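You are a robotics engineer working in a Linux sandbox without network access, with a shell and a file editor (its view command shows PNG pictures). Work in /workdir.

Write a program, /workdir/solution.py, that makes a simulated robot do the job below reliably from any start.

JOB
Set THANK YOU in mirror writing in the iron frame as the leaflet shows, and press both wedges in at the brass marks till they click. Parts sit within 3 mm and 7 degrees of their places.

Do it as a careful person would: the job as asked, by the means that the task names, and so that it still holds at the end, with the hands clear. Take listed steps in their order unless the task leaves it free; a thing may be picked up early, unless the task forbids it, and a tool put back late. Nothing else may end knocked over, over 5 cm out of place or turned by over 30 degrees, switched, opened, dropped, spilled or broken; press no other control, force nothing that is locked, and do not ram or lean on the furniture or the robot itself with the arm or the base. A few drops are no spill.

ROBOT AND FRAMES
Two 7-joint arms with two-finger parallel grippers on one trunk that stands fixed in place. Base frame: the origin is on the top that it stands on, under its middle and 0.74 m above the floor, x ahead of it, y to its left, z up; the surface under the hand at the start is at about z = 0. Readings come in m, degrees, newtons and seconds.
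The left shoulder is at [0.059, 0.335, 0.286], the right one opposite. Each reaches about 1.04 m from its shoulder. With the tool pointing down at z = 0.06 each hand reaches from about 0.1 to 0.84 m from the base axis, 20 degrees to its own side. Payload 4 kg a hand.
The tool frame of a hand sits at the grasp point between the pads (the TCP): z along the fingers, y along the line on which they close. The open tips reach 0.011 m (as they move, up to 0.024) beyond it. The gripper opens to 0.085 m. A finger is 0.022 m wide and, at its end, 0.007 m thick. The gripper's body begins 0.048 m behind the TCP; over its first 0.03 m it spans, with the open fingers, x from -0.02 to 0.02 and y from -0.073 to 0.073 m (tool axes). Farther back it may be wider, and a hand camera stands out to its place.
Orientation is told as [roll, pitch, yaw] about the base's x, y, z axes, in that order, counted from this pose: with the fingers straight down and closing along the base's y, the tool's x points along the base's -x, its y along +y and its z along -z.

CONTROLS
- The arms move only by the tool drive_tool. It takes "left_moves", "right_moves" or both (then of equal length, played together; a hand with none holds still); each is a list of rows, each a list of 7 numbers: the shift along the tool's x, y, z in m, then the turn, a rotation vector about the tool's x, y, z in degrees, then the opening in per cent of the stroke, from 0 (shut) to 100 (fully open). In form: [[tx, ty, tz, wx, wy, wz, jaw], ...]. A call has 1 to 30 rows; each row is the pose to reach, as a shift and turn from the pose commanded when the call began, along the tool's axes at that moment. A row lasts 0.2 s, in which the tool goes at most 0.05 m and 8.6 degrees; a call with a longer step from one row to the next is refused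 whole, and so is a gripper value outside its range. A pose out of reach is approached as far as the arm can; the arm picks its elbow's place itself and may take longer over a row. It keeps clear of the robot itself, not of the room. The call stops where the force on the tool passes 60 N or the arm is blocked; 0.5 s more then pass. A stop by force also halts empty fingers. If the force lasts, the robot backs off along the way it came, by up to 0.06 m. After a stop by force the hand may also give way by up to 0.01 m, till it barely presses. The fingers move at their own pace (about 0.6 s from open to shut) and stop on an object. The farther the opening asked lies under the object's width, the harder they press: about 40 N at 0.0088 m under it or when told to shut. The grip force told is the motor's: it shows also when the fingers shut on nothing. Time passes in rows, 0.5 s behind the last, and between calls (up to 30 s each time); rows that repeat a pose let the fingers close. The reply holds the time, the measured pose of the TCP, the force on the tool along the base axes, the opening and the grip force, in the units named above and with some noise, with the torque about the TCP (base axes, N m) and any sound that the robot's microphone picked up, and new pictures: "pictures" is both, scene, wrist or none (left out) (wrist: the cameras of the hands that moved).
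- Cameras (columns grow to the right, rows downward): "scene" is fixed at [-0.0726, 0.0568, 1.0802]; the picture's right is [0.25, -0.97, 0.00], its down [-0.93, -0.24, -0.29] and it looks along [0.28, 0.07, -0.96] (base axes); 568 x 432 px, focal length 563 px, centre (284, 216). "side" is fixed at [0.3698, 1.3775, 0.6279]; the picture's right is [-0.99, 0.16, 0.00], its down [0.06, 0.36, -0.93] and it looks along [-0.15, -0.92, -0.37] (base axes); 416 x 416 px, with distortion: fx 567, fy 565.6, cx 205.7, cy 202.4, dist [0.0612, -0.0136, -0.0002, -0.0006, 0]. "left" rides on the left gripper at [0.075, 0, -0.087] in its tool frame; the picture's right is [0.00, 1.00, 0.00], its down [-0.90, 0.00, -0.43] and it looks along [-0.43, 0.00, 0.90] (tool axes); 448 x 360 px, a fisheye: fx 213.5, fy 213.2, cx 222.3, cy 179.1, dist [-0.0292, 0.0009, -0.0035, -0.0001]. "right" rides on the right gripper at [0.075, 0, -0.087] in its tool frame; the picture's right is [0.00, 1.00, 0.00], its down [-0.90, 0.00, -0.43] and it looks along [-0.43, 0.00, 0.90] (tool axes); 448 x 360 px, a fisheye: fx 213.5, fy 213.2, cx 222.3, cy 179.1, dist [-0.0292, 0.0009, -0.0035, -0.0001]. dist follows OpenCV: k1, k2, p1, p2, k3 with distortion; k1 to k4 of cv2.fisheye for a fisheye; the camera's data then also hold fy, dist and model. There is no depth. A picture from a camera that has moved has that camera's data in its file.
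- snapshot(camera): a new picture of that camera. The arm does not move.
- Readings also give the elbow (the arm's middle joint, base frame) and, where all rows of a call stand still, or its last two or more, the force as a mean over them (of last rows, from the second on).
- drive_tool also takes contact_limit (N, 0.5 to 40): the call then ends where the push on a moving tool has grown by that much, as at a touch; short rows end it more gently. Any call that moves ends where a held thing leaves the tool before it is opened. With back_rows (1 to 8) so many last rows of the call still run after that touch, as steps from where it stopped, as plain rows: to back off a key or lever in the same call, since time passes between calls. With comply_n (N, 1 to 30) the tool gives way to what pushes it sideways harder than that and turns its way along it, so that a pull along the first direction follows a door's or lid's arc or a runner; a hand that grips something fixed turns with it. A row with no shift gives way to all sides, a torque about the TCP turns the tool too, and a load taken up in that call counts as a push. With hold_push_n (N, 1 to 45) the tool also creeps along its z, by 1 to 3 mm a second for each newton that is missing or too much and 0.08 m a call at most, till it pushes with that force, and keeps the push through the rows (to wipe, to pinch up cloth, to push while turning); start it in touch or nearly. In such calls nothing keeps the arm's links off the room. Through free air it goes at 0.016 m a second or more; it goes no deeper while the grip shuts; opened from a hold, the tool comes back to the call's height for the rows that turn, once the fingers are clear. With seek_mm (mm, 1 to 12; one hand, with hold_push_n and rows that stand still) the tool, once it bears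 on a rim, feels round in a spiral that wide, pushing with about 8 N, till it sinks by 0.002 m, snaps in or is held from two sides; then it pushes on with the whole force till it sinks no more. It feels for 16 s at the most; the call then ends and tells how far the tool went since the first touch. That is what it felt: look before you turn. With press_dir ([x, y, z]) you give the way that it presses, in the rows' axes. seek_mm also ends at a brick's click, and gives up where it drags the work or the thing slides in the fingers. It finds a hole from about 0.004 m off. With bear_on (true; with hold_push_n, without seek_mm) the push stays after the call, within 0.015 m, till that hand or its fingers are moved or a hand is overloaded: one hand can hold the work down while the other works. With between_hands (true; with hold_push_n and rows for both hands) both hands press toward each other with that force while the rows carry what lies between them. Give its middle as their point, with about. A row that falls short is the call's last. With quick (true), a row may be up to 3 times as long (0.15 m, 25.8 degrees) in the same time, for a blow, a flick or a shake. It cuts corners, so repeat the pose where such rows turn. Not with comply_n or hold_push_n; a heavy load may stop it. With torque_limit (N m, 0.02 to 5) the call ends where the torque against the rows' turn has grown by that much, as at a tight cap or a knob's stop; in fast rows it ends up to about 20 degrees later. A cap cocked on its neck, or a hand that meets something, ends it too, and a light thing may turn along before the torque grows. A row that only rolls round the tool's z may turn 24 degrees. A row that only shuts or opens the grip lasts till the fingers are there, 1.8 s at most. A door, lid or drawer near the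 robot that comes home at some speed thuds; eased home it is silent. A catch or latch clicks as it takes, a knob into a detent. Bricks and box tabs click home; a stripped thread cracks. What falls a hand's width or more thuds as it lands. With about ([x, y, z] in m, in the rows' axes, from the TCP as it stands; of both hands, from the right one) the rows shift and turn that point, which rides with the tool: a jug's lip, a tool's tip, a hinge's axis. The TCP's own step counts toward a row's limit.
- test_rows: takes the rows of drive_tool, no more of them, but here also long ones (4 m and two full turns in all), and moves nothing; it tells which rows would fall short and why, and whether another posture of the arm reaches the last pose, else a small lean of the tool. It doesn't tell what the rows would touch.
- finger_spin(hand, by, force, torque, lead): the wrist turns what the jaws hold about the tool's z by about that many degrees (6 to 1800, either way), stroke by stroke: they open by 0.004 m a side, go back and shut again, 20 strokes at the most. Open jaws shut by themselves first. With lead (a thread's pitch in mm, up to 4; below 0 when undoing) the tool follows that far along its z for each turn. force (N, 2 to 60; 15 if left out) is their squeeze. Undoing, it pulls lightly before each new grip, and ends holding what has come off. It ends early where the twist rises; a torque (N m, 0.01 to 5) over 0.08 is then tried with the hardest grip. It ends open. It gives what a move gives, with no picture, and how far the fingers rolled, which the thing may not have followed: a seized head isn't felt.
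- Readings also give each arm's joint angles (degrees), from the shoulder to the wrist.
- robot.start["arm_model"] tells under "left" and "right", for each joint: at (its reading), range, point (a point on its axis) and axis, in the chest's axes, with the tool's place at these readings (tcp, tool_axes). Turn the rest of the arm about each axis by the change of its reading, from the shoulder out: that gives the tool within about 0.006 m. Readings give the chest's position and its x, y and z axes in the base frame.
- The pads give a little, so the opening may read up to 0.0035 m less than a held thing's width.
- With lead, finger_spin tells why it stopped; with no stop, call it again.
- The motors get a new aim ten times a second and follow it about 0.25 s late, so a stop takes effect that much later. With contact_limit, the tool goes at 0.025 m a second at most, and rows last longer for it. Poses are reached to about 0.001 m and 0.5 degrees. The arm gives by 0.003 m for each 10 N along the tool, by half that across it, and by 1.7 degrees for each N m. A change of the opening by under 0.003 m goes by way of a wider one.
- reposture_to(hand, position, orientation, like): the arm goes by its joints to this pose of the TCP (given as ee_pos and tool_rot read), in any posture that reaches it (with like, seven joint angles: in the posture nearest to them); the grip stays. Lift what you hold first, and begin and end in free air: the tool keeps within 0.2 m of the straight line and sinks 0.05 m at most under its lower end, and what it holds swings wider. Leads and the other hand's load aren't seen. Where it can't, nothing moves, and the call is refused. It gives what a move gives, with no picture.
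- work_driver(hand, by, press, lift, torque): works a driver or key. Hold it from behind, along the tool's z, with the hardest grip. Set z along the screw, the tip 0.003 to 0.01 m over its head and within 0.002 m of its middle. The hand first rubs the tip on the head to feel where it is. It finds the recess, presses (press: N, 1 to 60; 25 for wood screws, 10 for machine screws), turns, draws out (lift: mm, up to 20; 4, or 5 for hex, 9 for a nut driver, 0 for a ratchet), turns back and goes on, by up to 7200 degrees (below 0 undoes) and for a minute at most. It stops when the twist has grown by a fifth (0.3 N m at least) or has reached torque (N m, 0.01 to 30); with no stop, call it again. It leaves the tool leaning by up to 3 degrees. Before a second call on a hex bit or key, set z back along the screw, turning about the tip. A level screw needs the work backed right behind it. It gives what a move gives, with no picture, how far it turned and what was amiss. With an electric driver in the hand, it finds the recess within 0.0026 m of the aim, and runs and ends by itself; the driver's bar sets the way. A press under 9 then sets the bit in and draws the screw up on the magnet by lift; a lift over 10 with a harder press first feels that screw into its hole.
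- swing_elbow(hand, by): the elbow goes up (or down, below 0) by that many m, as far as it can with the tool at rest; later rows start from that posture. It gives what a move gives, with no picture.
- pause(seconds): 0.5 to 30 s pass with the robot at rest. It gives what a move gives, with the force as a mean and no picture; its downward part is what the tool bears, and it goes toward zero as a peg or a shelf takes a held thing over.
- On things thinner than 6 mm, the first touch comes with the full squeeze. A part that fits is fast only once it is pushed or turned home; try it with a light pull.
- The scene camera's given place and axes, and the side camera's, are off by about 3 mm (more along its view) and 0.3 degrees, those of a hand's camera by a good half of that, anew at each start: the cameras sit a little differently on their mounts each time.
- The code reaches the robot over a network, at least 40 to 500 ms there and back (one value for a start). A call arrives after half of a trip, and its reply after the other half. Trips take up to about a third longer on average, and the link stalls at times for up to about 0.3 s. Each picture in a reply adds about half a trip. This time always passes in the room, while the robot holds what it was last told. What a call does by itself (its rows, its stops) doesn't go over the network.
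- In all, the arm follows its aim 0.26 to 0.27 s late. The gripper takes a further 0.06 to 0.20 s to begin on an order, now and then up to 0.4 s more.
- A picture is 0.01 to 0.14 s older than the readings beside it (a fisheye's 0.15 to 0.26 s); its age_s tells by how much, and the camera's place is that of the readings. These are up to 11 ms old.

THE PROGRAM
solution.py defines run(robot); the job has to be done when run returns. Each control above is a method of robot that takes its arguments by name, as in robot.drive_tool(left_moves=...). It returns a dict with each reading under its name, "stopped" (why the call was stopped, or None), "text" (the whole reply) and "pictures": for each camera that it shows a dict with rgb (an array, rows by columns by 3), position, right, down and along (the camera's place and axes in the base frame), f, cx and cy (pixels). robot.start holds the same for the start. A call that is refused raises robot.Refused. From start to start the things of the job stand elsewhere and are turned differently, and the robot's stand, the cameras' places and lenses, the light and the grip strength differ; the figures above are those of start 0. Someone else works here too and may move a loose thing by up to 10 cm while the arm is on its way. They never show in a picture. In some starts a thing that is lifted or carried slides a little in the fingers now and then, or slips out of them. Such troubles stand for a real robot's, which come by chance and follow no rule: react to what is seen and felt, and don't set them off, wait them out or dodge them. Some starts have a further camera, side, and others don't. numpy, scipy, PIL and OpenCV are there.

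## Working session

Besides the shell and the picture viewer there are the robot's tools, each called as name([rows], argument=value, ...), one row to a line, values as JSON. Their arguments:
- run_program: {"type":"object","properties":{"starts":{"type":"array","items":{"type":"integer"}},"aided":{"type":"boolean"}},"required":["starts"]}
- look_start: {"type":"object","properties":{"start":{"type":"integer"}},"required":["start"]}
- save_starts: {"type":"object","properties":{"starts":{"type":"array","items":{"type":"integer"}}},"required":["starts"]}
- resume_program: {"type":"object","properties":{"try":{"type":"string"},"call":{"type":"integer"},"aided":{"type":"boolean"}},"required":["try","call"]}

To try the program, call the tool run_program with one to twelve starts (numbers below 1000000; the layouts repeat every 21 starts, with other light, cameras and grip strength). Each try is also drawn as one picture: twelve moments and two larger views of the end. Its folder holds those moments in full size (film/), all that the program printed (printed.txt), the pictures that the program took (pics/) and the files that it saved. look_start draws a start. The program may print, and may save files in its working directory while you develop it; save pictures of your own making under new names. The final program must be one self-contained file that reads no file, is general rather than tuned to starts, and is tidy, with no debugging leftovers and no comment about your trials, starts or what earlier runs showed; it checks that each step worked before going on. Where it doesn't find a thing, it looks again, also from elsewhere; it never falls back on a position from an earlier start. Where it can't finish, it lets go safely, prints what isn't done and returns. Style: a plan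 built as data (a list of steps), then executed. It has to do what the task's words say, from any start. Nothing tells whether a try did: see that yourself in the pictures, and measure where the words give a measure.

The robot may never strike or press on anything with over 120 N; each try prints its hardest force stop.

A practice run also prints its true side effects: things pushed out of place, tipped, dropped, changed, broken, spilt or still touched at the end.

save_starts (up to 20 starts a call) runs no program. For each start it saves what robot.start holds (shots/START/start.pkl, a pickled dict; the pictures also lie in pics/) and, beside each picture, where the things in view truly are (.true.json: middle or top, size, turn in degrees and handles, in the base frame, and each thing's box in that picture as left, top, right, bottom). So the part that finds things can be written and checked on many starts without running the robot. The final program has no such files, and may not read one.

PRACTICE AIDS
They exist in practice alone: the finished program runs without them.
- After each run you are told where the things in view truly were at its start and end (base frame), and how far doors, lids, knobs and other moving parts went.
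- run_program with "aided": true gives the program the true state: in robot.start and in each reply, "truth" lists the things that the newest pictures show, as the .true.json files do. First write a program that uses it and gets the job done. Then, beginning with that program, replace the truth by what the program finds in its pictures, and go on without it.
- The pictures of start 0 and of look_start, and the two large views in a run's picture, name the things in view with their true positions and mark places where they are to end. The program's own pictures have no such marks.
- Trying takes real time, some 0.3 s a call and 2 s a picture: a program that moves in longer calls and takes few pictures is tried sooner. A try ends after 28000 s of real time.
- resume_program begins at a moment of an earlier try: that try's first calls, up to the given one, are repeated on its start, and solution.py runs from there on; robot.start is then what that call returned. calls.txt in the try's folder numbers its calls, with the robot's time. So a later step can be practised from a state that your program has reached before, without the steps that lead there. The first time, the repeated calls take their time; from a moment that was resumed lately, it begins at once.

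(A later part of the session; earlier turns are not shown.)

```bash
cd /workdir && ls . src dev runs && cat src/a_geometry.py src/b_shapes.py src/c_pictures.py
```

```text
.:
dev
pics
runs
shots
solution.py
src
start0
view

dev:
__pycache__
cal1.py
cal2.py
cal3.py
colstat.py
data.py
exp1.py
explib.py
geo.py
mounts.pkl
shapes_tmp.py
sheet.py
truth.py
up.py

runs:
003_start0
004_start0
004_start10
004_start7
005_start0
005_start13
006_start0

src:
__pycache__
a_geometry.py
b_shapes.py
c_pictures.py
import itertools
from dataclasses import dataclass, field

import cv2
import numpy as np
from scipy import ndimage
from scipy.optimize import least_squares
from scipy.spatial.transform import Rotation

MM = 0.001
X, Y, Z = np.eye(3)
HANDS = ("left", "right")


# ---------------------------------------------------------------- geometry

def turn(axis, degrees):
    """Rotation matrix about a unit axis."""
    return cv2.Rodrigues(np.radians(degrees) * np.asarray(axis, float))[0]


def turn_vector(rotation):
    """Rotation vector of a matrix, in degrees."""
    return Rotation.from_matrix(rotation).as_rotvec(degrees=True)


def pose(place=(0, 0, 0), rotation=np.eye(3)):
    result = np.eye(4)
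    result[:3, :3] = rotation
    result[:3, 3] = place
    return result


def inverse(frame):
    return pose(-frame[:3, :3].T @ frame[:3, 3], frame[:3, :3].T)


def carry(frame, points):
    """Points given in a frame, expressed in that frame's parent."""
    return np.asarray(points) @ frame[:3, :3].T + frame[:3, 3]


def shifted(frame, shift):
    return pose(frame[:3, 3] + shift, frame[:3, :3])


def nudge(vector):
    """Pose from three shifts in mm and three turns in degrees."""
    return pose(np.asarray(vector[:3]) * MM, cv2.Rodrigues(np.radians(vector[3:6]))[0])


def unit(vector):
    return vector / (np.linalg.norm(vector, axis=-1, keepdims=True) + 1e-12)


def angle_between(a, b):
    return np.degrees(np.arccos(np.clip(unit(a) @ unit(b), -1, 1)))


def heading(vector):
    return np.degrees(np.arctan2(vector[1], vector[0]))


def wrap(degrees):
    return (degrees + 180) % 360 - 180


def apart(a, b):
    """Distance and angle between two poses."""
    cosine = (np.trace(a[:3, :3].T @ b[:3, :3]) - 1) / 2
    return np.linalg.norm(a[:3, 3] - b[:3, 3]), np.degrees(np.arccos(np.clip(cosine, -1, 1)))


def blend(a, b, share):
    rotation = cv2.Rodrigues(share * np.radians(turn_vector(a[:3, :3].T @ b[:3, :3])))[0]
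    return pose(a[:3, 3] + share * (b[:3, 3] - a[:3, 3]), a[:3, :3] @ rotation)


FINGERS_DOWN = np.diag([-1.0, 1.0, -1.0])


def hand_turn(yaw, pitch=0.0):
    """Tool axes at this yaw; a pitch above 0 leans the hand so that its camera rises."""
    return turn(Z, yaw) @ turn(Y, pitch) @ FINGERS_DOWN


# ---------------------------------------------------------------- the things of the job

RELIEF = 2.0 * MM  # how far a letter stands out of its block

# Warmth and greenness of each material over its brightness, and how far the light may shift them.
TINTS = {
    "wood": ((0.47, 0.04), (0.17, 0.04)),
    "ink": ((-0.45, -0.30), (0.20, 0.12)),
    "red": ((0.80, -0.50), (0.20, 0.12)),
    "bar": ((0.55, -0.15), (0.20, 0.05)),
    "brass": ((0.95, 0.20), (0.30, 0.12)),
}


class Shape:
    """A solid as flat faces. A face is (loops of points, outward normal, material, shade);
    faces with the same shade are drawn in one colour."""

    def __init__(self, size, body, relief=(), coloured=True):
        self.half = np.asarray(size) / 2
        self.radius = np.linalg.norm(self.half)
        self.corners = np.array(list(itertools.product((-1, 1), repeat=3))) * self.half
        self.coloured, self.body_faces = coloured, len(body)
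        faces = [*body, *relief]
        loops = [np.asarray(loop, float) for face in faces for loop in face[0]]
        spans = iter(np.split(np.arange(sum(map(len, loops))), np.cumsum([len(loop) for loop in loops])))
        self.points = np.vstack(loops)
        self.loops = [[next(spans) for _ in face[0]] for face in faces]
        self.normals = np.array([face[1] for face in faces])
        self.offsets = np.array([np.dot(face[1], face[0][0][0]) for face in faces])
        materials = {face[3]: face[2] for face in faces}
        self.shades = np.array([list(materials).index(face[3]) for face in faces])
        self.tints = np.array([TINTS[material] for material in materials.values()])


def prism(loops, low, high, material, shade=None, axes=np.eye(3)):
    """The faces of an outline (anticlockwise, its holes clockwise) drawn out along the third axis."""
    def lifted(loop, height):
        return np.column_stack([loop, np.full(len(loop), height)]) @ axes

    faces = []
    for loop in loops:
        lower, upper = lifted(loop, low), lifted(loop, high)
        for k in range(len(loop)):
            normal = unit(np.cross(lower[k] - lower[k - 1], axes[2]))
            faces.append(([[lower[k - 1], lower[k], upper[k], upper[k - 1]]], normal, material, shade or len(faces)))
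    if shade is None:
        faces.append(([lifted(loop, low) for loop in loops], -axes[2], material, "foot"))
    return faces + [([lifted(loop, high) for loop in loops], axes[2], material, (material, "top"))]


def rectangle(width, depth, x=0.0, y=0.0):
    return np.array([(-1, -1), (1, -1), (1, 1), (-1, 1)]) * (width / 2, depth / 2) + (x, y)


def box(size, material, coloured=True):
    return Shape(size, prism([rectangle(*size[:2])], -size[2] / 2, size[2] / 2, material), coloured=coloured)


# ---------------------------------------------------------------- pictures

CHANNEL_WEIGHTS = np.float32([1.0, 2.0])
FINE = 3  # shapes are drawn this much finer than the picture


def smooth(image, sigma):
    return cv2.GaussianBlur(image, (0, 0), sigma)


class View:
    """A picture in colour channels in which table, board, iron and shadows come out as zero."""

    def __init__(self, picture, mount=np.eye(4), hidden=()):
        axes = np.column_stack([picture["right"], picture["down"], picture["along"]])
        self.given = pose(picture["position"], Rotation.from_matrix(axes).as_matrix())
        self.frame = self.given @ mount
        self.focal = np.array([picture["f"], picture.get("fy", picture["f"])])
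        self.middle = np.array([picture["cx"], picture["cy"]])
        self.model, self.dist = picture.get("model"), picture.get("dist")
        rgb = picture["rgb"].astype(np.float32)
        self.valid = self.open_part(rgb.shape[:2], hidden)
        self.channels = self.balanced(rgb)

    @property
    def eye(self):
        return self.frame[:3, 3]

    def project(self, points):
        x, y, z = np.moveaxis(carry(inverse(self.frame), points), -1, 0)
        radius = np.hypot(x, y) + 1e-12
        if self.model == "fisheye":
            angle = np.minimum(np.arctan2(radius, z), 1.4)
            reach = angle * np.polyval([*self.dist[::-1], 1], angle ** 2)
        else:
            reach = radius / np.maximum(z, 1e-3)
        return np.stack([x, y], -1) * (reach / radius)[..., None] * self.focal + self.middle

    def open_part(self, size, hidden):
        """The pixels that neither the lens's rim nor the given solids cover."""
        valid = np.ones(size, np.uint8)
        if self.model == "fisheye":
            rows, columns = np.indices(size)
            valid[np.hypot(columns - self.middle[0], rows - self.middle[1]) > 1.01 * self.focal[0]] = 0
        for corners in hidden:
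            cv2.fillConvexPoly(valid, cv2.convexHull(self.project(corners).round().astype(np.int32)), 0)
        return valid.astype(np.float32)

    def balanced(self, rgb):
        """Warmth, greenness and brightness, white-balanced on the grey things round each pixel."""
        logs = np.log(smooth(rgb, 1.0) + 4)
        cast = np.dstack([logs[..., 0] - logs[..., 2], logs[..., 1] - (logs[..., 0] + logs[..., 2]) / 2])
        lit = (self.valid > 0) & (logs.mean(-1) > np.log(28))
        usual = np.median(cast[lit & (np.abs(cast - (-0.03, 0.03)) < (0.3, 0.1)).all(-1)], axis=0)
        local = usual
        for sigma, margin in ((24, (0.22, 0.075)), (7, (0.15, 0.07))):
            grey = (lit & (np.abs(cast - local) < margin).all(-1)).astype(np.uint8)
            grey = cv2.erode(grey, np.ones((5, 5), np.uint8)).astype(np.float32)[..., None]
            local = (smooth(cast * grey, sigma) + 0.02 * local) / (smooth(grey, sigma)[..., None] + 0.02)
        red = rgb[..., 0] * np.exp(-local[..., 0] / 2)
        green = rgb[..., 1] * np.exp(-local[..., 1])
        blue = rgb[..., 2] * np.exp(local[..., 0] / 2)
        return np.dstack([red - blue, green - (red + blue) / 2, (red + green + blue) / 3]).astype(np.float32)

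    def sample(self, image, points):
        """An image's values at a grid of points in the room, and whether each point is in view."""
        pixels = self.project(points).astype(np.float32)
        return (cv2.remap(image, pixels, None, cv2.INTER_LINEAR),
                cv2.remap(self.valid, pixels, None, cv2.INTER_LINEAR) > 0.99)


class Patch:
    """The part of a view round one thing, redrawn as a small pinhole picture to compare shapes with."""

    def __init__(self, view, shape, frame, margin=9 * MM, others=()):
        self.view = view
        forward = unit(frame[:3, 3] - view.eye)
        side = max((frame[:3, 0], frame[:3, 1]), key=lambda a: min(np.linalg.norm(np.cross(a, forward)), 0.3))
        down = unit(np.cross(forward, side))
        self.camera = pose(view.eye, np.column_stack([np.cross(down, forward), down, forward]))
        self.to_camera = inverse(self.camera)
        self.distance = np.linalg.norm(frame[:3, 3] - view.eye)
        self.focal = min(view.focal[0], self.distance / (0.55 * MM))
        self.corner = np.zeros(2)
        outline = self.pixels(carry(frame, shape.corners))
        border = margin * self.focal / self.distance
        self.corner = np.floor(outline.min(0) - border)
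        self.size = np.minimum(np.ceil(outline.max(0) + border) - self.corner, 400).astype(int)
        rows, columns = np.indices(self.size[::-1])
        rays = np.dstack([columns + self.corner[0], rows + self.corner[1], np.full(rows.shape, self.focal)])
        channels, seen = view.sample(view.channels, carry(self.camera, rays))
        self.weight = (seen & ~self.covered(shape, frame, others)).astype(np.float32)
        own = self.silhouette(shape, frame)
        self.share = self.weight[own].mean() if own.any() else 0.0
        level = np.mean(channels[..., 2][own]) + 8 if own.any() else 100.0
        self.light = channels[..., 2] / level
        self.colour = channels[..., :2] / level * CHANNEL_WEIGHTS

    def pixels(self, points):
        local = carry(self.to_camera, points)
        return local[:, :2] / np.maximum(local[:, 2:], 0.01) * self.focal - self.corner

    def silhouette(self, shape, frame, grow=0):
        mask = np.zeros(self.size[::-1], np.uint8)
        outline = cv2.convexHull((self.pixels(carry(frame, shape.corners)) * 16).astype(np.int32))
        cv2.fillConvexPoly(mask, outline, 1, cv2.LINE_8, 4)
        return cv2.dilate(mask, np.ones((2 * grow + 1,) * 2, np.uint8)) > 0

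    def covered(self, shape, frame, others):
        """The pixels that belong to other things."""
        own = self.silhouette(shape, frame)
        mask = np.zeros(own.shape, bool)
        for other_shape, other_frame in others:
            offset = carry(self.to_camera, other_frame[:3, 3])
            if offset[2] < 0.02 or np.hypot(*offset[:2]) > shape.radius + other_shape.radius + 0.025:
                continue
            theirs = self.silhouette(other_shape, other_frame, grow=2)
            if in_front(self.view.eye, other_shape, other_frame, shape, frame):
                mask |= theirs
            elif other_shape.coloured:
                mask |= theirs & ~own
        return mask

    def facing(self, shape, frame):
        """Outline and colour number of the faces turned to the camera, from back to front."""
        points = ((self.pixels(carry(frame, shape.points)) * FINE + (FINE - 1) / 2) * 16).astype(np.int32)
        eye = carry(inverse(frame), self.view.eye)
        shown = np.flatnonzero(shape.normals @ eye > shape.offsets)
        if eye[2] < shape.half[2] - RELIEF:
            shown = np.concatenate([shown[shown >= shape.body_faces], shown[shown < shape.body_faces]])
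        return [([points[loop] for loop in shape.loops[face]], shape.shades[face]) for face in shown]

    def colours(self, shape, frame):
        """Each face's colour (its material's tint at its brightness in the picture) and the shading over it."""
        labels = np.zeros(self.size[::-1] * FINE, np.uint8)
        for loops, shade in self.facing(shape, frame):
            cv2.fillPoly(labels, loops, int(shade) + 1, cv2.LINE_8, 4)
        labels = labels[1::FINE, 1::FINE]
        kernel = np.ones((3, 3), np.uint8)
        inner = cv2.erode(labels, kernel) == cv2.dilate(labels, kernel)
        weight = (self.weight * (0.05 + inner) + 1e-6).ravel()
        total, light, warm, green = (np.bincount(labels.ravel(), weight * np.ravel(v), len(shape.tints) + 1)[1:]
                                     for v in (1.0, self.light, self.colour[..., 0], self.colour[..., 1]))
        tint = np.column_stack([warm, green]) / CHANNEL_WEIGHTS / (light[:, None] + 1e-9)
        tint = np.clip(tint, shape.tints[:, 0] - shape.tints[:, 1], shape.tints[:, 0] + shape.tints[:, 1])
        level = (light + 0.01) / (total + 0.01)
        inside = (self.weight * inner * (labels > 0)).astype(np.float32)
        flat = np.append(0, level).astype(np.float32)[labels]
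        shading = (smooth(self.light * inside, 2.5) + 0.003) / (smooth(flat * inside, 2.5) + 0.003)
        return tint * CHANNEL_WEIGHTS * level[:, None], shading[..., None]

    def draw(self, shape, frame, colours, blur):
        paints, shading = colours
        canvas = np.zeros((*(self.size[::-1] * FINE), 2), np.float32)
        for loops, shade in self.facing(shape, frame):
            cv2.fillPoly(canvas, loops, paints[shade].tolist(), cv2.LINE_8, 4)
        return smooth(cv2.resize(canvas, tuple(self.size), interpolation=cv2.INTER_AREA) * shading, np.hypot(blur, 0.9))

    def target(self, blur):
        return smooth(self.colour, blur) if blur else self.colour

    def mismatch(self, shape, frame):
        """What this shape leaves unexplained, and what there is to explain."""
        drawn = self.draw(shape, frame, self.colours(shape, frame), 0.6)
        left, whole = (np.log1p((image ** 2).sum(-1) / 0.09) for image in (self.target(0.6) - drawn, self.target(0.6)))
        return np.array([(left * self.weight).sum(), (whole * self.weight).sum()])


def in_front(eye, shape, frame, other_shape, other_frame):
    """Whether the first box can hide the second, judged by the face that parts them best."""
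    best, answer = -np.inf, False
    for sign, (a, at), (b, bt) in ((-1, (shape, frame), (other_shape, other_frame)),
                                   (1, (other_shape, other_frame), (shape, frame))):
        corners, local_eye = carry(inverse(at) @ bt, b.corners), carry(inverse(at), eye)
        for axis, way in itertools.product(range(3), (1, -1)):
            gap = (way * corners[:, axis]).min() - a.half[axis]
            if gap > best:
                best, answer = gap, sign * (way * local_eye[axis] - a.half[axis]) > 0
    return answer


def descend(patches, shape, placed, count, stages, prior=0.0):
    """Gauss-Newton on the pictures: placed(values, patch) is the shape's pose; values are about mm."""
    values = np.zeros(count)
    for blur, rounds in stages:
        steps = np.eye(count) * max(0.35, 0.4 * blur)
        for _ in range(rounds):
            matrix = np.diag(np.ones(count) * prior + 0.02)
            gradient = -prior * values
            for patch in patches:
                colours = patch.colours(shape, placed(values, patch))

                def drawn(at):
                    return patch.draw(shape, placed(at, patch), colours, blur)

                error = patch.target(blur) - drawn(values)
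                weight = (patch.weight / (1 + (error ** 2).sum(-1) / 0.09))[..., None].repeat(2, -1).ravel()
                slopes = np.array([(drawn(values + s) - drawn(values - s)).ravel() / (2 * s.max()) for s in steps])
                matrix += (slopes * weight) @ slopes.T
                gradient += (slopes * weight) @ error.ravel()
            change = np.clip(1.25 * np.linalg.solve(matrix, gradient), -3, 3)
            values = values + change
            if np.abs(change).max() < 0.04 + 0.08 * blur:
                break
    return values
```

```bash
cd /workdir && cat dev/exp1.py dev/data.py dev/shapes_tmp.py dev/geo.py dev/truth.py dev/cal3.py; cat solution.py
```

```text
import sys,time,pickle
sys.path[:0]=['/workdir/src','/workdir/dev']
from a_geometry import *
L1,L2,L3=0.4208,0.3143,0.3093
SH={'left':np.array([.06,.33,.2857]),'right':np.array([.06,-.33,.2857])}
def ik(h,T):
    w=T[:3,3]-L3*T[:3,2]-SH[h]; d=np.linalg.norm(w)
    a4=np.degrees(np.arccos(np.clip((d*d-L1*L1-L2*L2)/(2*L1*L2),-1,1)))
    a1=heading(w); a2=np.degrees(np.arctan2(np.hypot(*w[:2]),w[2])-np.arctan2(L2*np.sin(np.radians(a4)),L1+L2*np.cos(np.radians(a4))))
    M=(turn(Z,a1)@turn(Y,a2+a4)).T@T[:3,:3]
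    a6=np.degrees(np.arccos(np.clip(M[2,2],-1,1))); a5=heading(M[:,2]); a7=np.degrees(np.arctan2(M[2,1],-M[2,0]))
    return np.array([a1,a2,a4,a5,a6,wrap(a7-180)])
def fk(h,q):
    R2=turn(Z,q[0])@turn(Y,q[1]); R4=R2@turn(Y,q[2]); R=R4@turn(Z,q[3])@turn(Y,q[4])@turn(Z,q[5]+180)
    return pose(SH[h]+L1*R2[:,2]+L2*R4[:,2]+L3*R[:,2],R)
def ok(h,T):
    q=ik(h,T); return 15<q[2]<141 and abs(q[3])<100 and 12<q[4]<112 and abs(q[5])<160
class B:
    def __init__(s,robot):
        s.r=robot; s.last=robot.start; s.log=[]; s.jaw={h:min(100,robot.start[h+'_width']/0.085*100) for h in HANDS}
    def T(s,h): return pose(s.last[h+'_ee_pos'],Rotation.from_euler('xyz',s.last[h+'_tool_rot'],degrees=True).as_matrix()@FINGERS_DOWN)
    def play(s,h,path,pics,tag=None,**kw):
        goal=path[-1]
        base=s.T(h)
        while path:
            ch,path=path[:30],path[30:]
            rows=[[*map(float,(inverse(base)@T)[:3,3]),*map(float,turn_vector(base[:3,:3].T@T[:3,:3])),s.jaw[h]] for T in ch]
            t=time.time(); s.last=L=s.r.drive_tool(**{h+'_moves':rows},pictures='none' if path else pics,**kw); base=ch[-1]
            if L['stopped']: break
        T=s.T(h); q=ik(h,T)
        ex={k:v for k,v in L.items() if k not in s.r.start and k!='pictures' and 'allow' not in k}
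        print(f"t={L['time_s']:.1f} {h[0]} {tag or ''} p={np.round(T[:3,3],4)} e={np.round((T-goal)[:3,3]*1000,1)} {apart(T,goal)[1]:.2f} F={L[h+'_force']} w={L[h+'_width']} g={L[h+'_grasp_force']} q={np.round(L[h+'_joint angles']).astype(int)} id={np.round(q).astype(int)}",L['stopped'] or '',ex or '')
        if L.get('pictures'): s.log.append((tag,h,L))
        return L
    def transit(s,h,T,jaw=None,pics='none',tag=None,hold=1):
        if jaw is not None: s.jaw[h]=jaw
        q0,q1=ik(h,s.T(h)),ik(h,T)
        q7=s.last[h+'_joint angles'][6]*(1 if h=='left' else -1); q0[5]=q7+wrap(q0[5]-q7)
        P=[fk(h,q0+(q1-q0)*k) for k in np.linspace(0,1,300)]
        path=[];cur=s.T(h)
        for a,b in zip(P[:-1],P[1:]):
            d,an=apart(cur,b)
            if d>0.045 or an>8: path.append(a); cur=a
        return s.play(h,path+[T]*(1+hold),pics,tag)
    def line(s,h,T=None,jaw=None,pics='none',tag=None,v=0.03,hold=0,**kw):
        if jaw is not None: s.jaw[h]=jaw
        A=s.T(h); T=A if T is None else T
        d,an=apart(A,T); n=int(max(1,np.ceil(d/v),np.ceil(an/7)))
        return s.play(h,[blend(A,T,k/n) for k in range(1,n+1)]+[T]*hold,pics,tag,**kw)
    def save(s): pickle.dump(s.log,open('log.pkl','wb'))
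CAM=np.array([.075,0,-.087])
def view(cam,yaw,pitch):
    R=hand_turn(yaw,pitch); return pose(np.array(cam)-R@CAM,R)
def workpose(robot):
    a=[t for t in robot.start['truth'] if 'leaflet' in t['name'] or t['name']=='letter e block'][0]
    return pose([.298,.109,0],turn(Z,-90)) if a['yaw']<-70 else pose([.346,-.136,0],turn(Z,-45))
def park(b,h,W):
    A=W[1,3]>0
    az={('left',1):80,('right',1):0,('left',0):-20,('right',0):-50}[h,A]
    p=SH[h]+0.23*turn(Z,az)@X; p[2]=0.26
    b.transit(h,pose(p,hand_turn(az+180)),jaw=100,tag='park')
def like(h,T):
    q=ik(h,T); s=1 if h=='left' else -1
    return [float(v) for v in (-s*q[0],q[1],0,q[2],s*q[3],q[4],s*q[5])]
def repost(b,h,T,tag=None,pic=False):
    rpy=Rotation.from_matrix(T[:3,:3]@FINGERS_DOWN).as_euler('xyz',degrees=True)
    t0=b.last['time_s']; t=time.time(); lk=like(h,T)
    try: b.last=L=b.r.reposture_to(hand=h,position=[float(v) for v in T[:3,3]],orientation=[float(v) for v in rpy],like=lk)
    except b.r.Refused as e: print('REFUSED',e); return b.transit(h,T,pics='wrist' if pic else 'none',tag=tag)
    ex={k:v for k,v in L.items() if k not in b.r.start and k!='pictures' and 'allow' not in k}
    print(f"rep dt={L['time_s']-t0:.1f} real={time.time()-t:.1f} {tag} e={np.round((b.T(h)-T)[:3,3]*1000,1)} {apart(b.T(h),T)[1]:.2f} q={np.round(L[h+'_joint angles']).astype(int)} like={np.round(lk).astype(int)}",L['stopped'] or '',ex or '')
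    if pic: b.line(h,None,pics='wrist',tag=tag)
import pickle,cv2,numpy as np
def load(run):
    out=[]
    for tag,h,L in pickle.load(open(f'/workdir/runs/{run}/log.pkl','rb')):
        for c,p in L['pictures'].items(): out.append(dict(tag=tag,cam=c,pic=p,L=L))
    return out
def sheet(ims,cols,s=1,out='/workdir/view/a.png',labels=None):
    ims=[np.ascontiguousarray(cv2.resize(i,None,fx=s,fy=s,interpolation=cv2.INTER_CUBIC if s>1 else cv2.INTER_AREA)) for i in ims]
    h=max(i.shape[0] for i in ims); w=max(i.shape[1] for i in ims); rows=(len(ims)+cols-1)//cols
    S=np.zeros((rows*h,cols*w,3),np.uint8)
    for k,i in enumerate(ims):
        if i.ndim==2: i=np.dstack([i]*3)
        if labels: cv2.putText(i,str(labels[k]),(2,12),0,.45,(255,255,0),1)
        S[k//cols*h:k//cols*h+i.shape[0],k%cols*w:k%cols*w+i.shape[1]]=i
    cv2.imwrite(out,S[...,::-1])
import sys; sys.path[:0]=['/workdir/dev']
for f in ('a_geometry','b_shapes','c_pictures'): exec(open(f'/workdir/src/{f}.py').read())
from data import load,sheet
def vis(c):
    return np.clip(128+np.dstack([c[...,0]*90-c[...,1]*30,c[...,1]*70,-c[...,0]*90-c[...,1]*30]),0,255).astype(np.uint8)
def show(p,S,F):
    d=p.draw(S,F,p.colours(S,F),0); w=(.5+.5*p.weight)[...,None]
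    return np.vstack([(vis(p.colour)*w).astype(np.uint8),vis(d),vis((p.colour-d)*2*p.weight[...,None])])
import numpy as np,cv2,pickle,json
def proj(p,X):
    d=np.asarray(X,float)-np.array(p['position']); x=d@np.array(p['right']); y=d@np.array(p['down']); z=d@np.array(p['along'])
    fy=p.get('fy',p['f'])
    if p.get('model')=='fisheye':
        r=np.hypot(x,y)+1e-12; t=np.arctan2(r,z); k=p['dist']; td=t*(1+k[0]*t**2+k[1]*t**4+k[2]*t**6+k[3]*t**8)
        return np.stack([p['cx']+p['f']*td*x/r,p['cy']+fy*td*y/r],-1)
    x=x/z;y=y/z
    if p.get('model')=='radial':
        k=p['dist']; r2=x*x+y*y; s=1+k[0]*r2+k[1]*r2*r2+k[4]*r2**3
        x,y=x*s+2*k[2]*x*y+k[3]*(r2+2*x*x),y*s+k[2]*(r2+2*y*y)+2*k[3]*x*y
    return np.stack([p['cx']+p['f']*x,p['cy']+fy*y],-1)
def ortho(p,o,U,V,ur,vr,res):
    u=np.arange(ur[0],ur[1],res); v=np.arange(vr[1],vr[0],-res)
    X=np.array(o)+u[None,:,None]*np.array(U)+v[:,None,None]*np.array(V)
    m=proj(p,X).astype(np.float32)
    return cv2.remap(p['rgb'],m[...,0],m[...,1],cv2.INTER_CUBIC)
A={0,5,6,11,19}
def work(s):
    if s%21 in A: return np.array([.298,.109,0]),np.array([0,-1.,0]),np.array([1.,0,0])
    c=np.sqrt(.5); return np.array([.346,-.136,0]),np.array([c,-c,0]),np.array([c,c,0])
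def grid(im,ur,vr,res,step):
    im=im.copy()
    for u in np.arange(np.ceil(ur[0]/step)*step,ur[1],step):
        x=int(round((u-ur[0])/res)); im[::4,min(x,im.shape[1]-1)]=(255,255,0); cv2.putText(im,f'{u:.2f}',(x+2,12),0,.4,(255,255,0))
    for v in np.arange(np.ceil(vr[0]/step)*step,vr[1],step):
        y=int(round((vr[1]-v)/res)); im[min(y,im.shape[0]-1),::4]=(255,255,0); cv2.putText(im,f'{v:.2f}',(2,y-2),0,.4,(255,255,0))
    return im
import json,glob,sys,pickle
def truth(s):
    T={}
    for f in sorted(glob.glob(f'shots/{s}/pics/*.true.json')):
        for t in json.load(open(f))['things']:
            T[(t['name'],tuple(t['centre']))]=t
    return list(T.values())
if __name__=='__main__':
  for s in map(int,sys.argv[1:]):
    st=pickle.load(open(f'shots/{s}/start.pkl','rb'))
    print('==',s,list(st['pictures']),st['left_ee_pos'],st['right_ee_pos'],st['chest position'])
    for t in sorted(truth(s),key=lambda t:t['name']):
        print('  ',t['name'].replace('letter ','').replace(' block',''),t['centre'],t['yaw'],t['tilt'],t['foot_top_z'],{k:v for k,v in t.items() if k not in('name','centre','yaw','tilt','foot_top_z','box','size')} or '')
exec(open('/workdir/dev/shapes_tmp.py').read())
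import time,pickle
from geo import work
RIM=.025
def edge_rays(view,W,reach,half):
    """rays (camera axes) to the rim's outer edges where they stand against the board"""
    eye=carry(inverse(W),view.eye); out=[]
    across=np.arange(-reach,reach,.00025)
    for axis,way in itertools.product((0,1),(1,-1)):
        if way*eye[axis]>half[axis]-.002: continue
        along=np.arange(-half[1-axis]+.004,half[1-axis]-.003,.001)
        g=np.zeros((len(along),len(across),3)); g[...,axis]=way*(half[axis]+across); g[...,1-axis]=along[:,None]; g[...,2]=RIM
        ch,seen=view.sample(view.channels,carry(W,g))
        L=ndimage.gaussian_filter(ch[...,2],(1.2,2.5),order=(0,1))
        plain=(np.abs(ch[...,0])<.25*ch[...,2]+3).all(1)&seen.all(1)
        for i in range(1,len(along),3):
            k=L[i,1:-1].argmax()+1; a,b,c=L[i,k-1:k+2]
            if plain[i] and b>.8 and a<b>c:
                p=g[i,k].copy(); p[axis]+=way*.00025*(a-c)/(2*(a-2*b+c))
                out.append([*carry(inverse(view.frame)@W,p),axis,way])
    return np.array(out).reshape(-1,5)
out={}
for run in ('005_start0','004_start0','005_start13','004_start7','004_start10'):
    o,U,V=work(int(run[9:])); W0=pose(o,np.column_stack([U,V,Z]))
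    D=load(run)
    for h in HANDS:
        vs=[View(d['pic']) for d in D if d['cam']==h and d['tag'].startswith('frame')]
        x=np.zeros(11); t=time.time(); H=np.array([.0675,.054])
        def un(x): return W0@nudge([x[0],x[1],0,0,0,x[2]]),nudge(x[3:9]),H+x[9:11]*MM
        for reach in (.006,.003,.0025):
            W,m,half=un(x)
            for v in vs: v.frame=v.given@m
            R=[edge_rays(v,W,reach,half) for v in vs]
            def res(x,split=False):
                W,m,half=un(x); o=[]
                for v,r in zip(vs,R):
                    T=inverse(W)@v.given@m; d=r[:,:3]@T[:3,:3].T; p=T[:3,3]+d*((RIM-T[2,3])/d[:,2:]); ax=r[:,3].astype(int)
                    o.append((p[np.arange(len(p)),ax]*r[:,4]-half[ax])/MM)
                return o if split else np.concatenate(o+[x[3:6]*.1,x[6:9]*1.5,x[9:]*.1])
            x=least_squares(res,x,loss='cauchy',f_scale=.3).x
        out[run,h]=nudge(x[3:9])
        rr=res(x,True)
        print(run,h,'F',np.round(x[:3],2),'dim',np.round((H*1000+x[9:])*2,2),'mount',np.round(x[3:9],2),'n',sum(map(len,R)),'mad',[round(float(np.median(np.abs(r))),2) for r in rr if len(r)],round(time.time()-t,1))
pickle.dump(out,open('/workdir/dev/mounts.pkl','wb'))
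import sys; sys.path.insert(0,'/workdir/dev')
from exp1 import *
def run(robot):
    sys.stdout=open('dev.txt','w')
    b=B(robot); W=workpose(robot)
    for h in HANDS:
        b.line(h,shifted(b.T(h),[-0.05,0,0.03]))
        park(b,h,W)
    rng=np.random.default_rng(0)
    for h in HANDS:
        R=W[:3,:3]@hand_turn(0 if h=='right' else 180)
        b.transit(h,pose(carry(W,[0,0,.1]),R),jaw=0)
        if h=='left':
          # noise
          cmd=np.zeros(3); T0=b.T(h)
          for size in (0,.0002,.001,.005,.02):
            E=[]
            for k in range(8):
                d=np.array([0,0,size*(1 if k%2 else -1)]); cmd+=d
                b.last=robot.drive_tool(**{h+'_moves':[[*map(float,d),0,0,0,0]]})
                E.append((inverse(T0)@b.T(h))[:3,3]-cmd)
            print('NOISE',size,np.round(np.array(E).T*1000,1).tolist())
          for k in range(4):
                b.last=robot.drive_tool(**{h+'_moves':[[0,0,.001*j*(1 if k%2 else -1),0,0,0,0] for j in range(1,11)]+[[0,0,.01*(1 if k%2 else -1),0,0,0,0]]*5})
                cmd+=[0,0,.01*(1 if k%2 else -1)]; e1=(inverse(T0)@b.T(h))[:3,3]-cmd
                b.last=robot.pause(seconds=1); e2=(inverse(T0)@b.T(h))[:3,3]-cmd
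                print('NOISE slow',np.round(e1*1000,1),np.round(e2*1000,1))
        b.line(h,pose(carry(W,[0,0,.06]),R))
        for depth in (.003,.006,.009):
            for d,s0 in [(Y,.028),(-Y,.028)]:
                z=.049-depth
                b.line(h,pose(carry(W,d*s0+[0,0,z]),R))
                b.line(h,pose(carry(W,d*(s0+.011)+[0,0,z]),R),v=.0005,contact_limit=4,tag=f'TOUCH{d}'); b.line(h,None,hold=2,tag='after')
                print('TOUCH at',h,np.round(carry(inverse(W),b.T(h)[:3,3])*1000,1))
        b.line(h,pose(carry(W,[0,0,.045]),R)); b.line(h,pose(carry(W,[0,0,.12]),R))
        if h=='left':
            # the right hand's camera looks at the left gripper
            b.transit(h,pose([.30,.22,.14],hand_turn(90)),jaw=35)
            b.transit('right',pose([.30,-.02,.12],hand_turn(90,-50)),pics='wrist',tag='grip')
            b.transit(h,pose([.30,.22,.14],hand_turn(180))); b.log.append(('grip','right',robot.snapshot(camera='right'))); print('LEFT',b.T(h).tolist())
            b.log.append(('grip','side',robot.snapshot(camera='side')))
            park(b,'right',W)
        park(b,h,W)
    b.save(); sys.stdout.flush()
```

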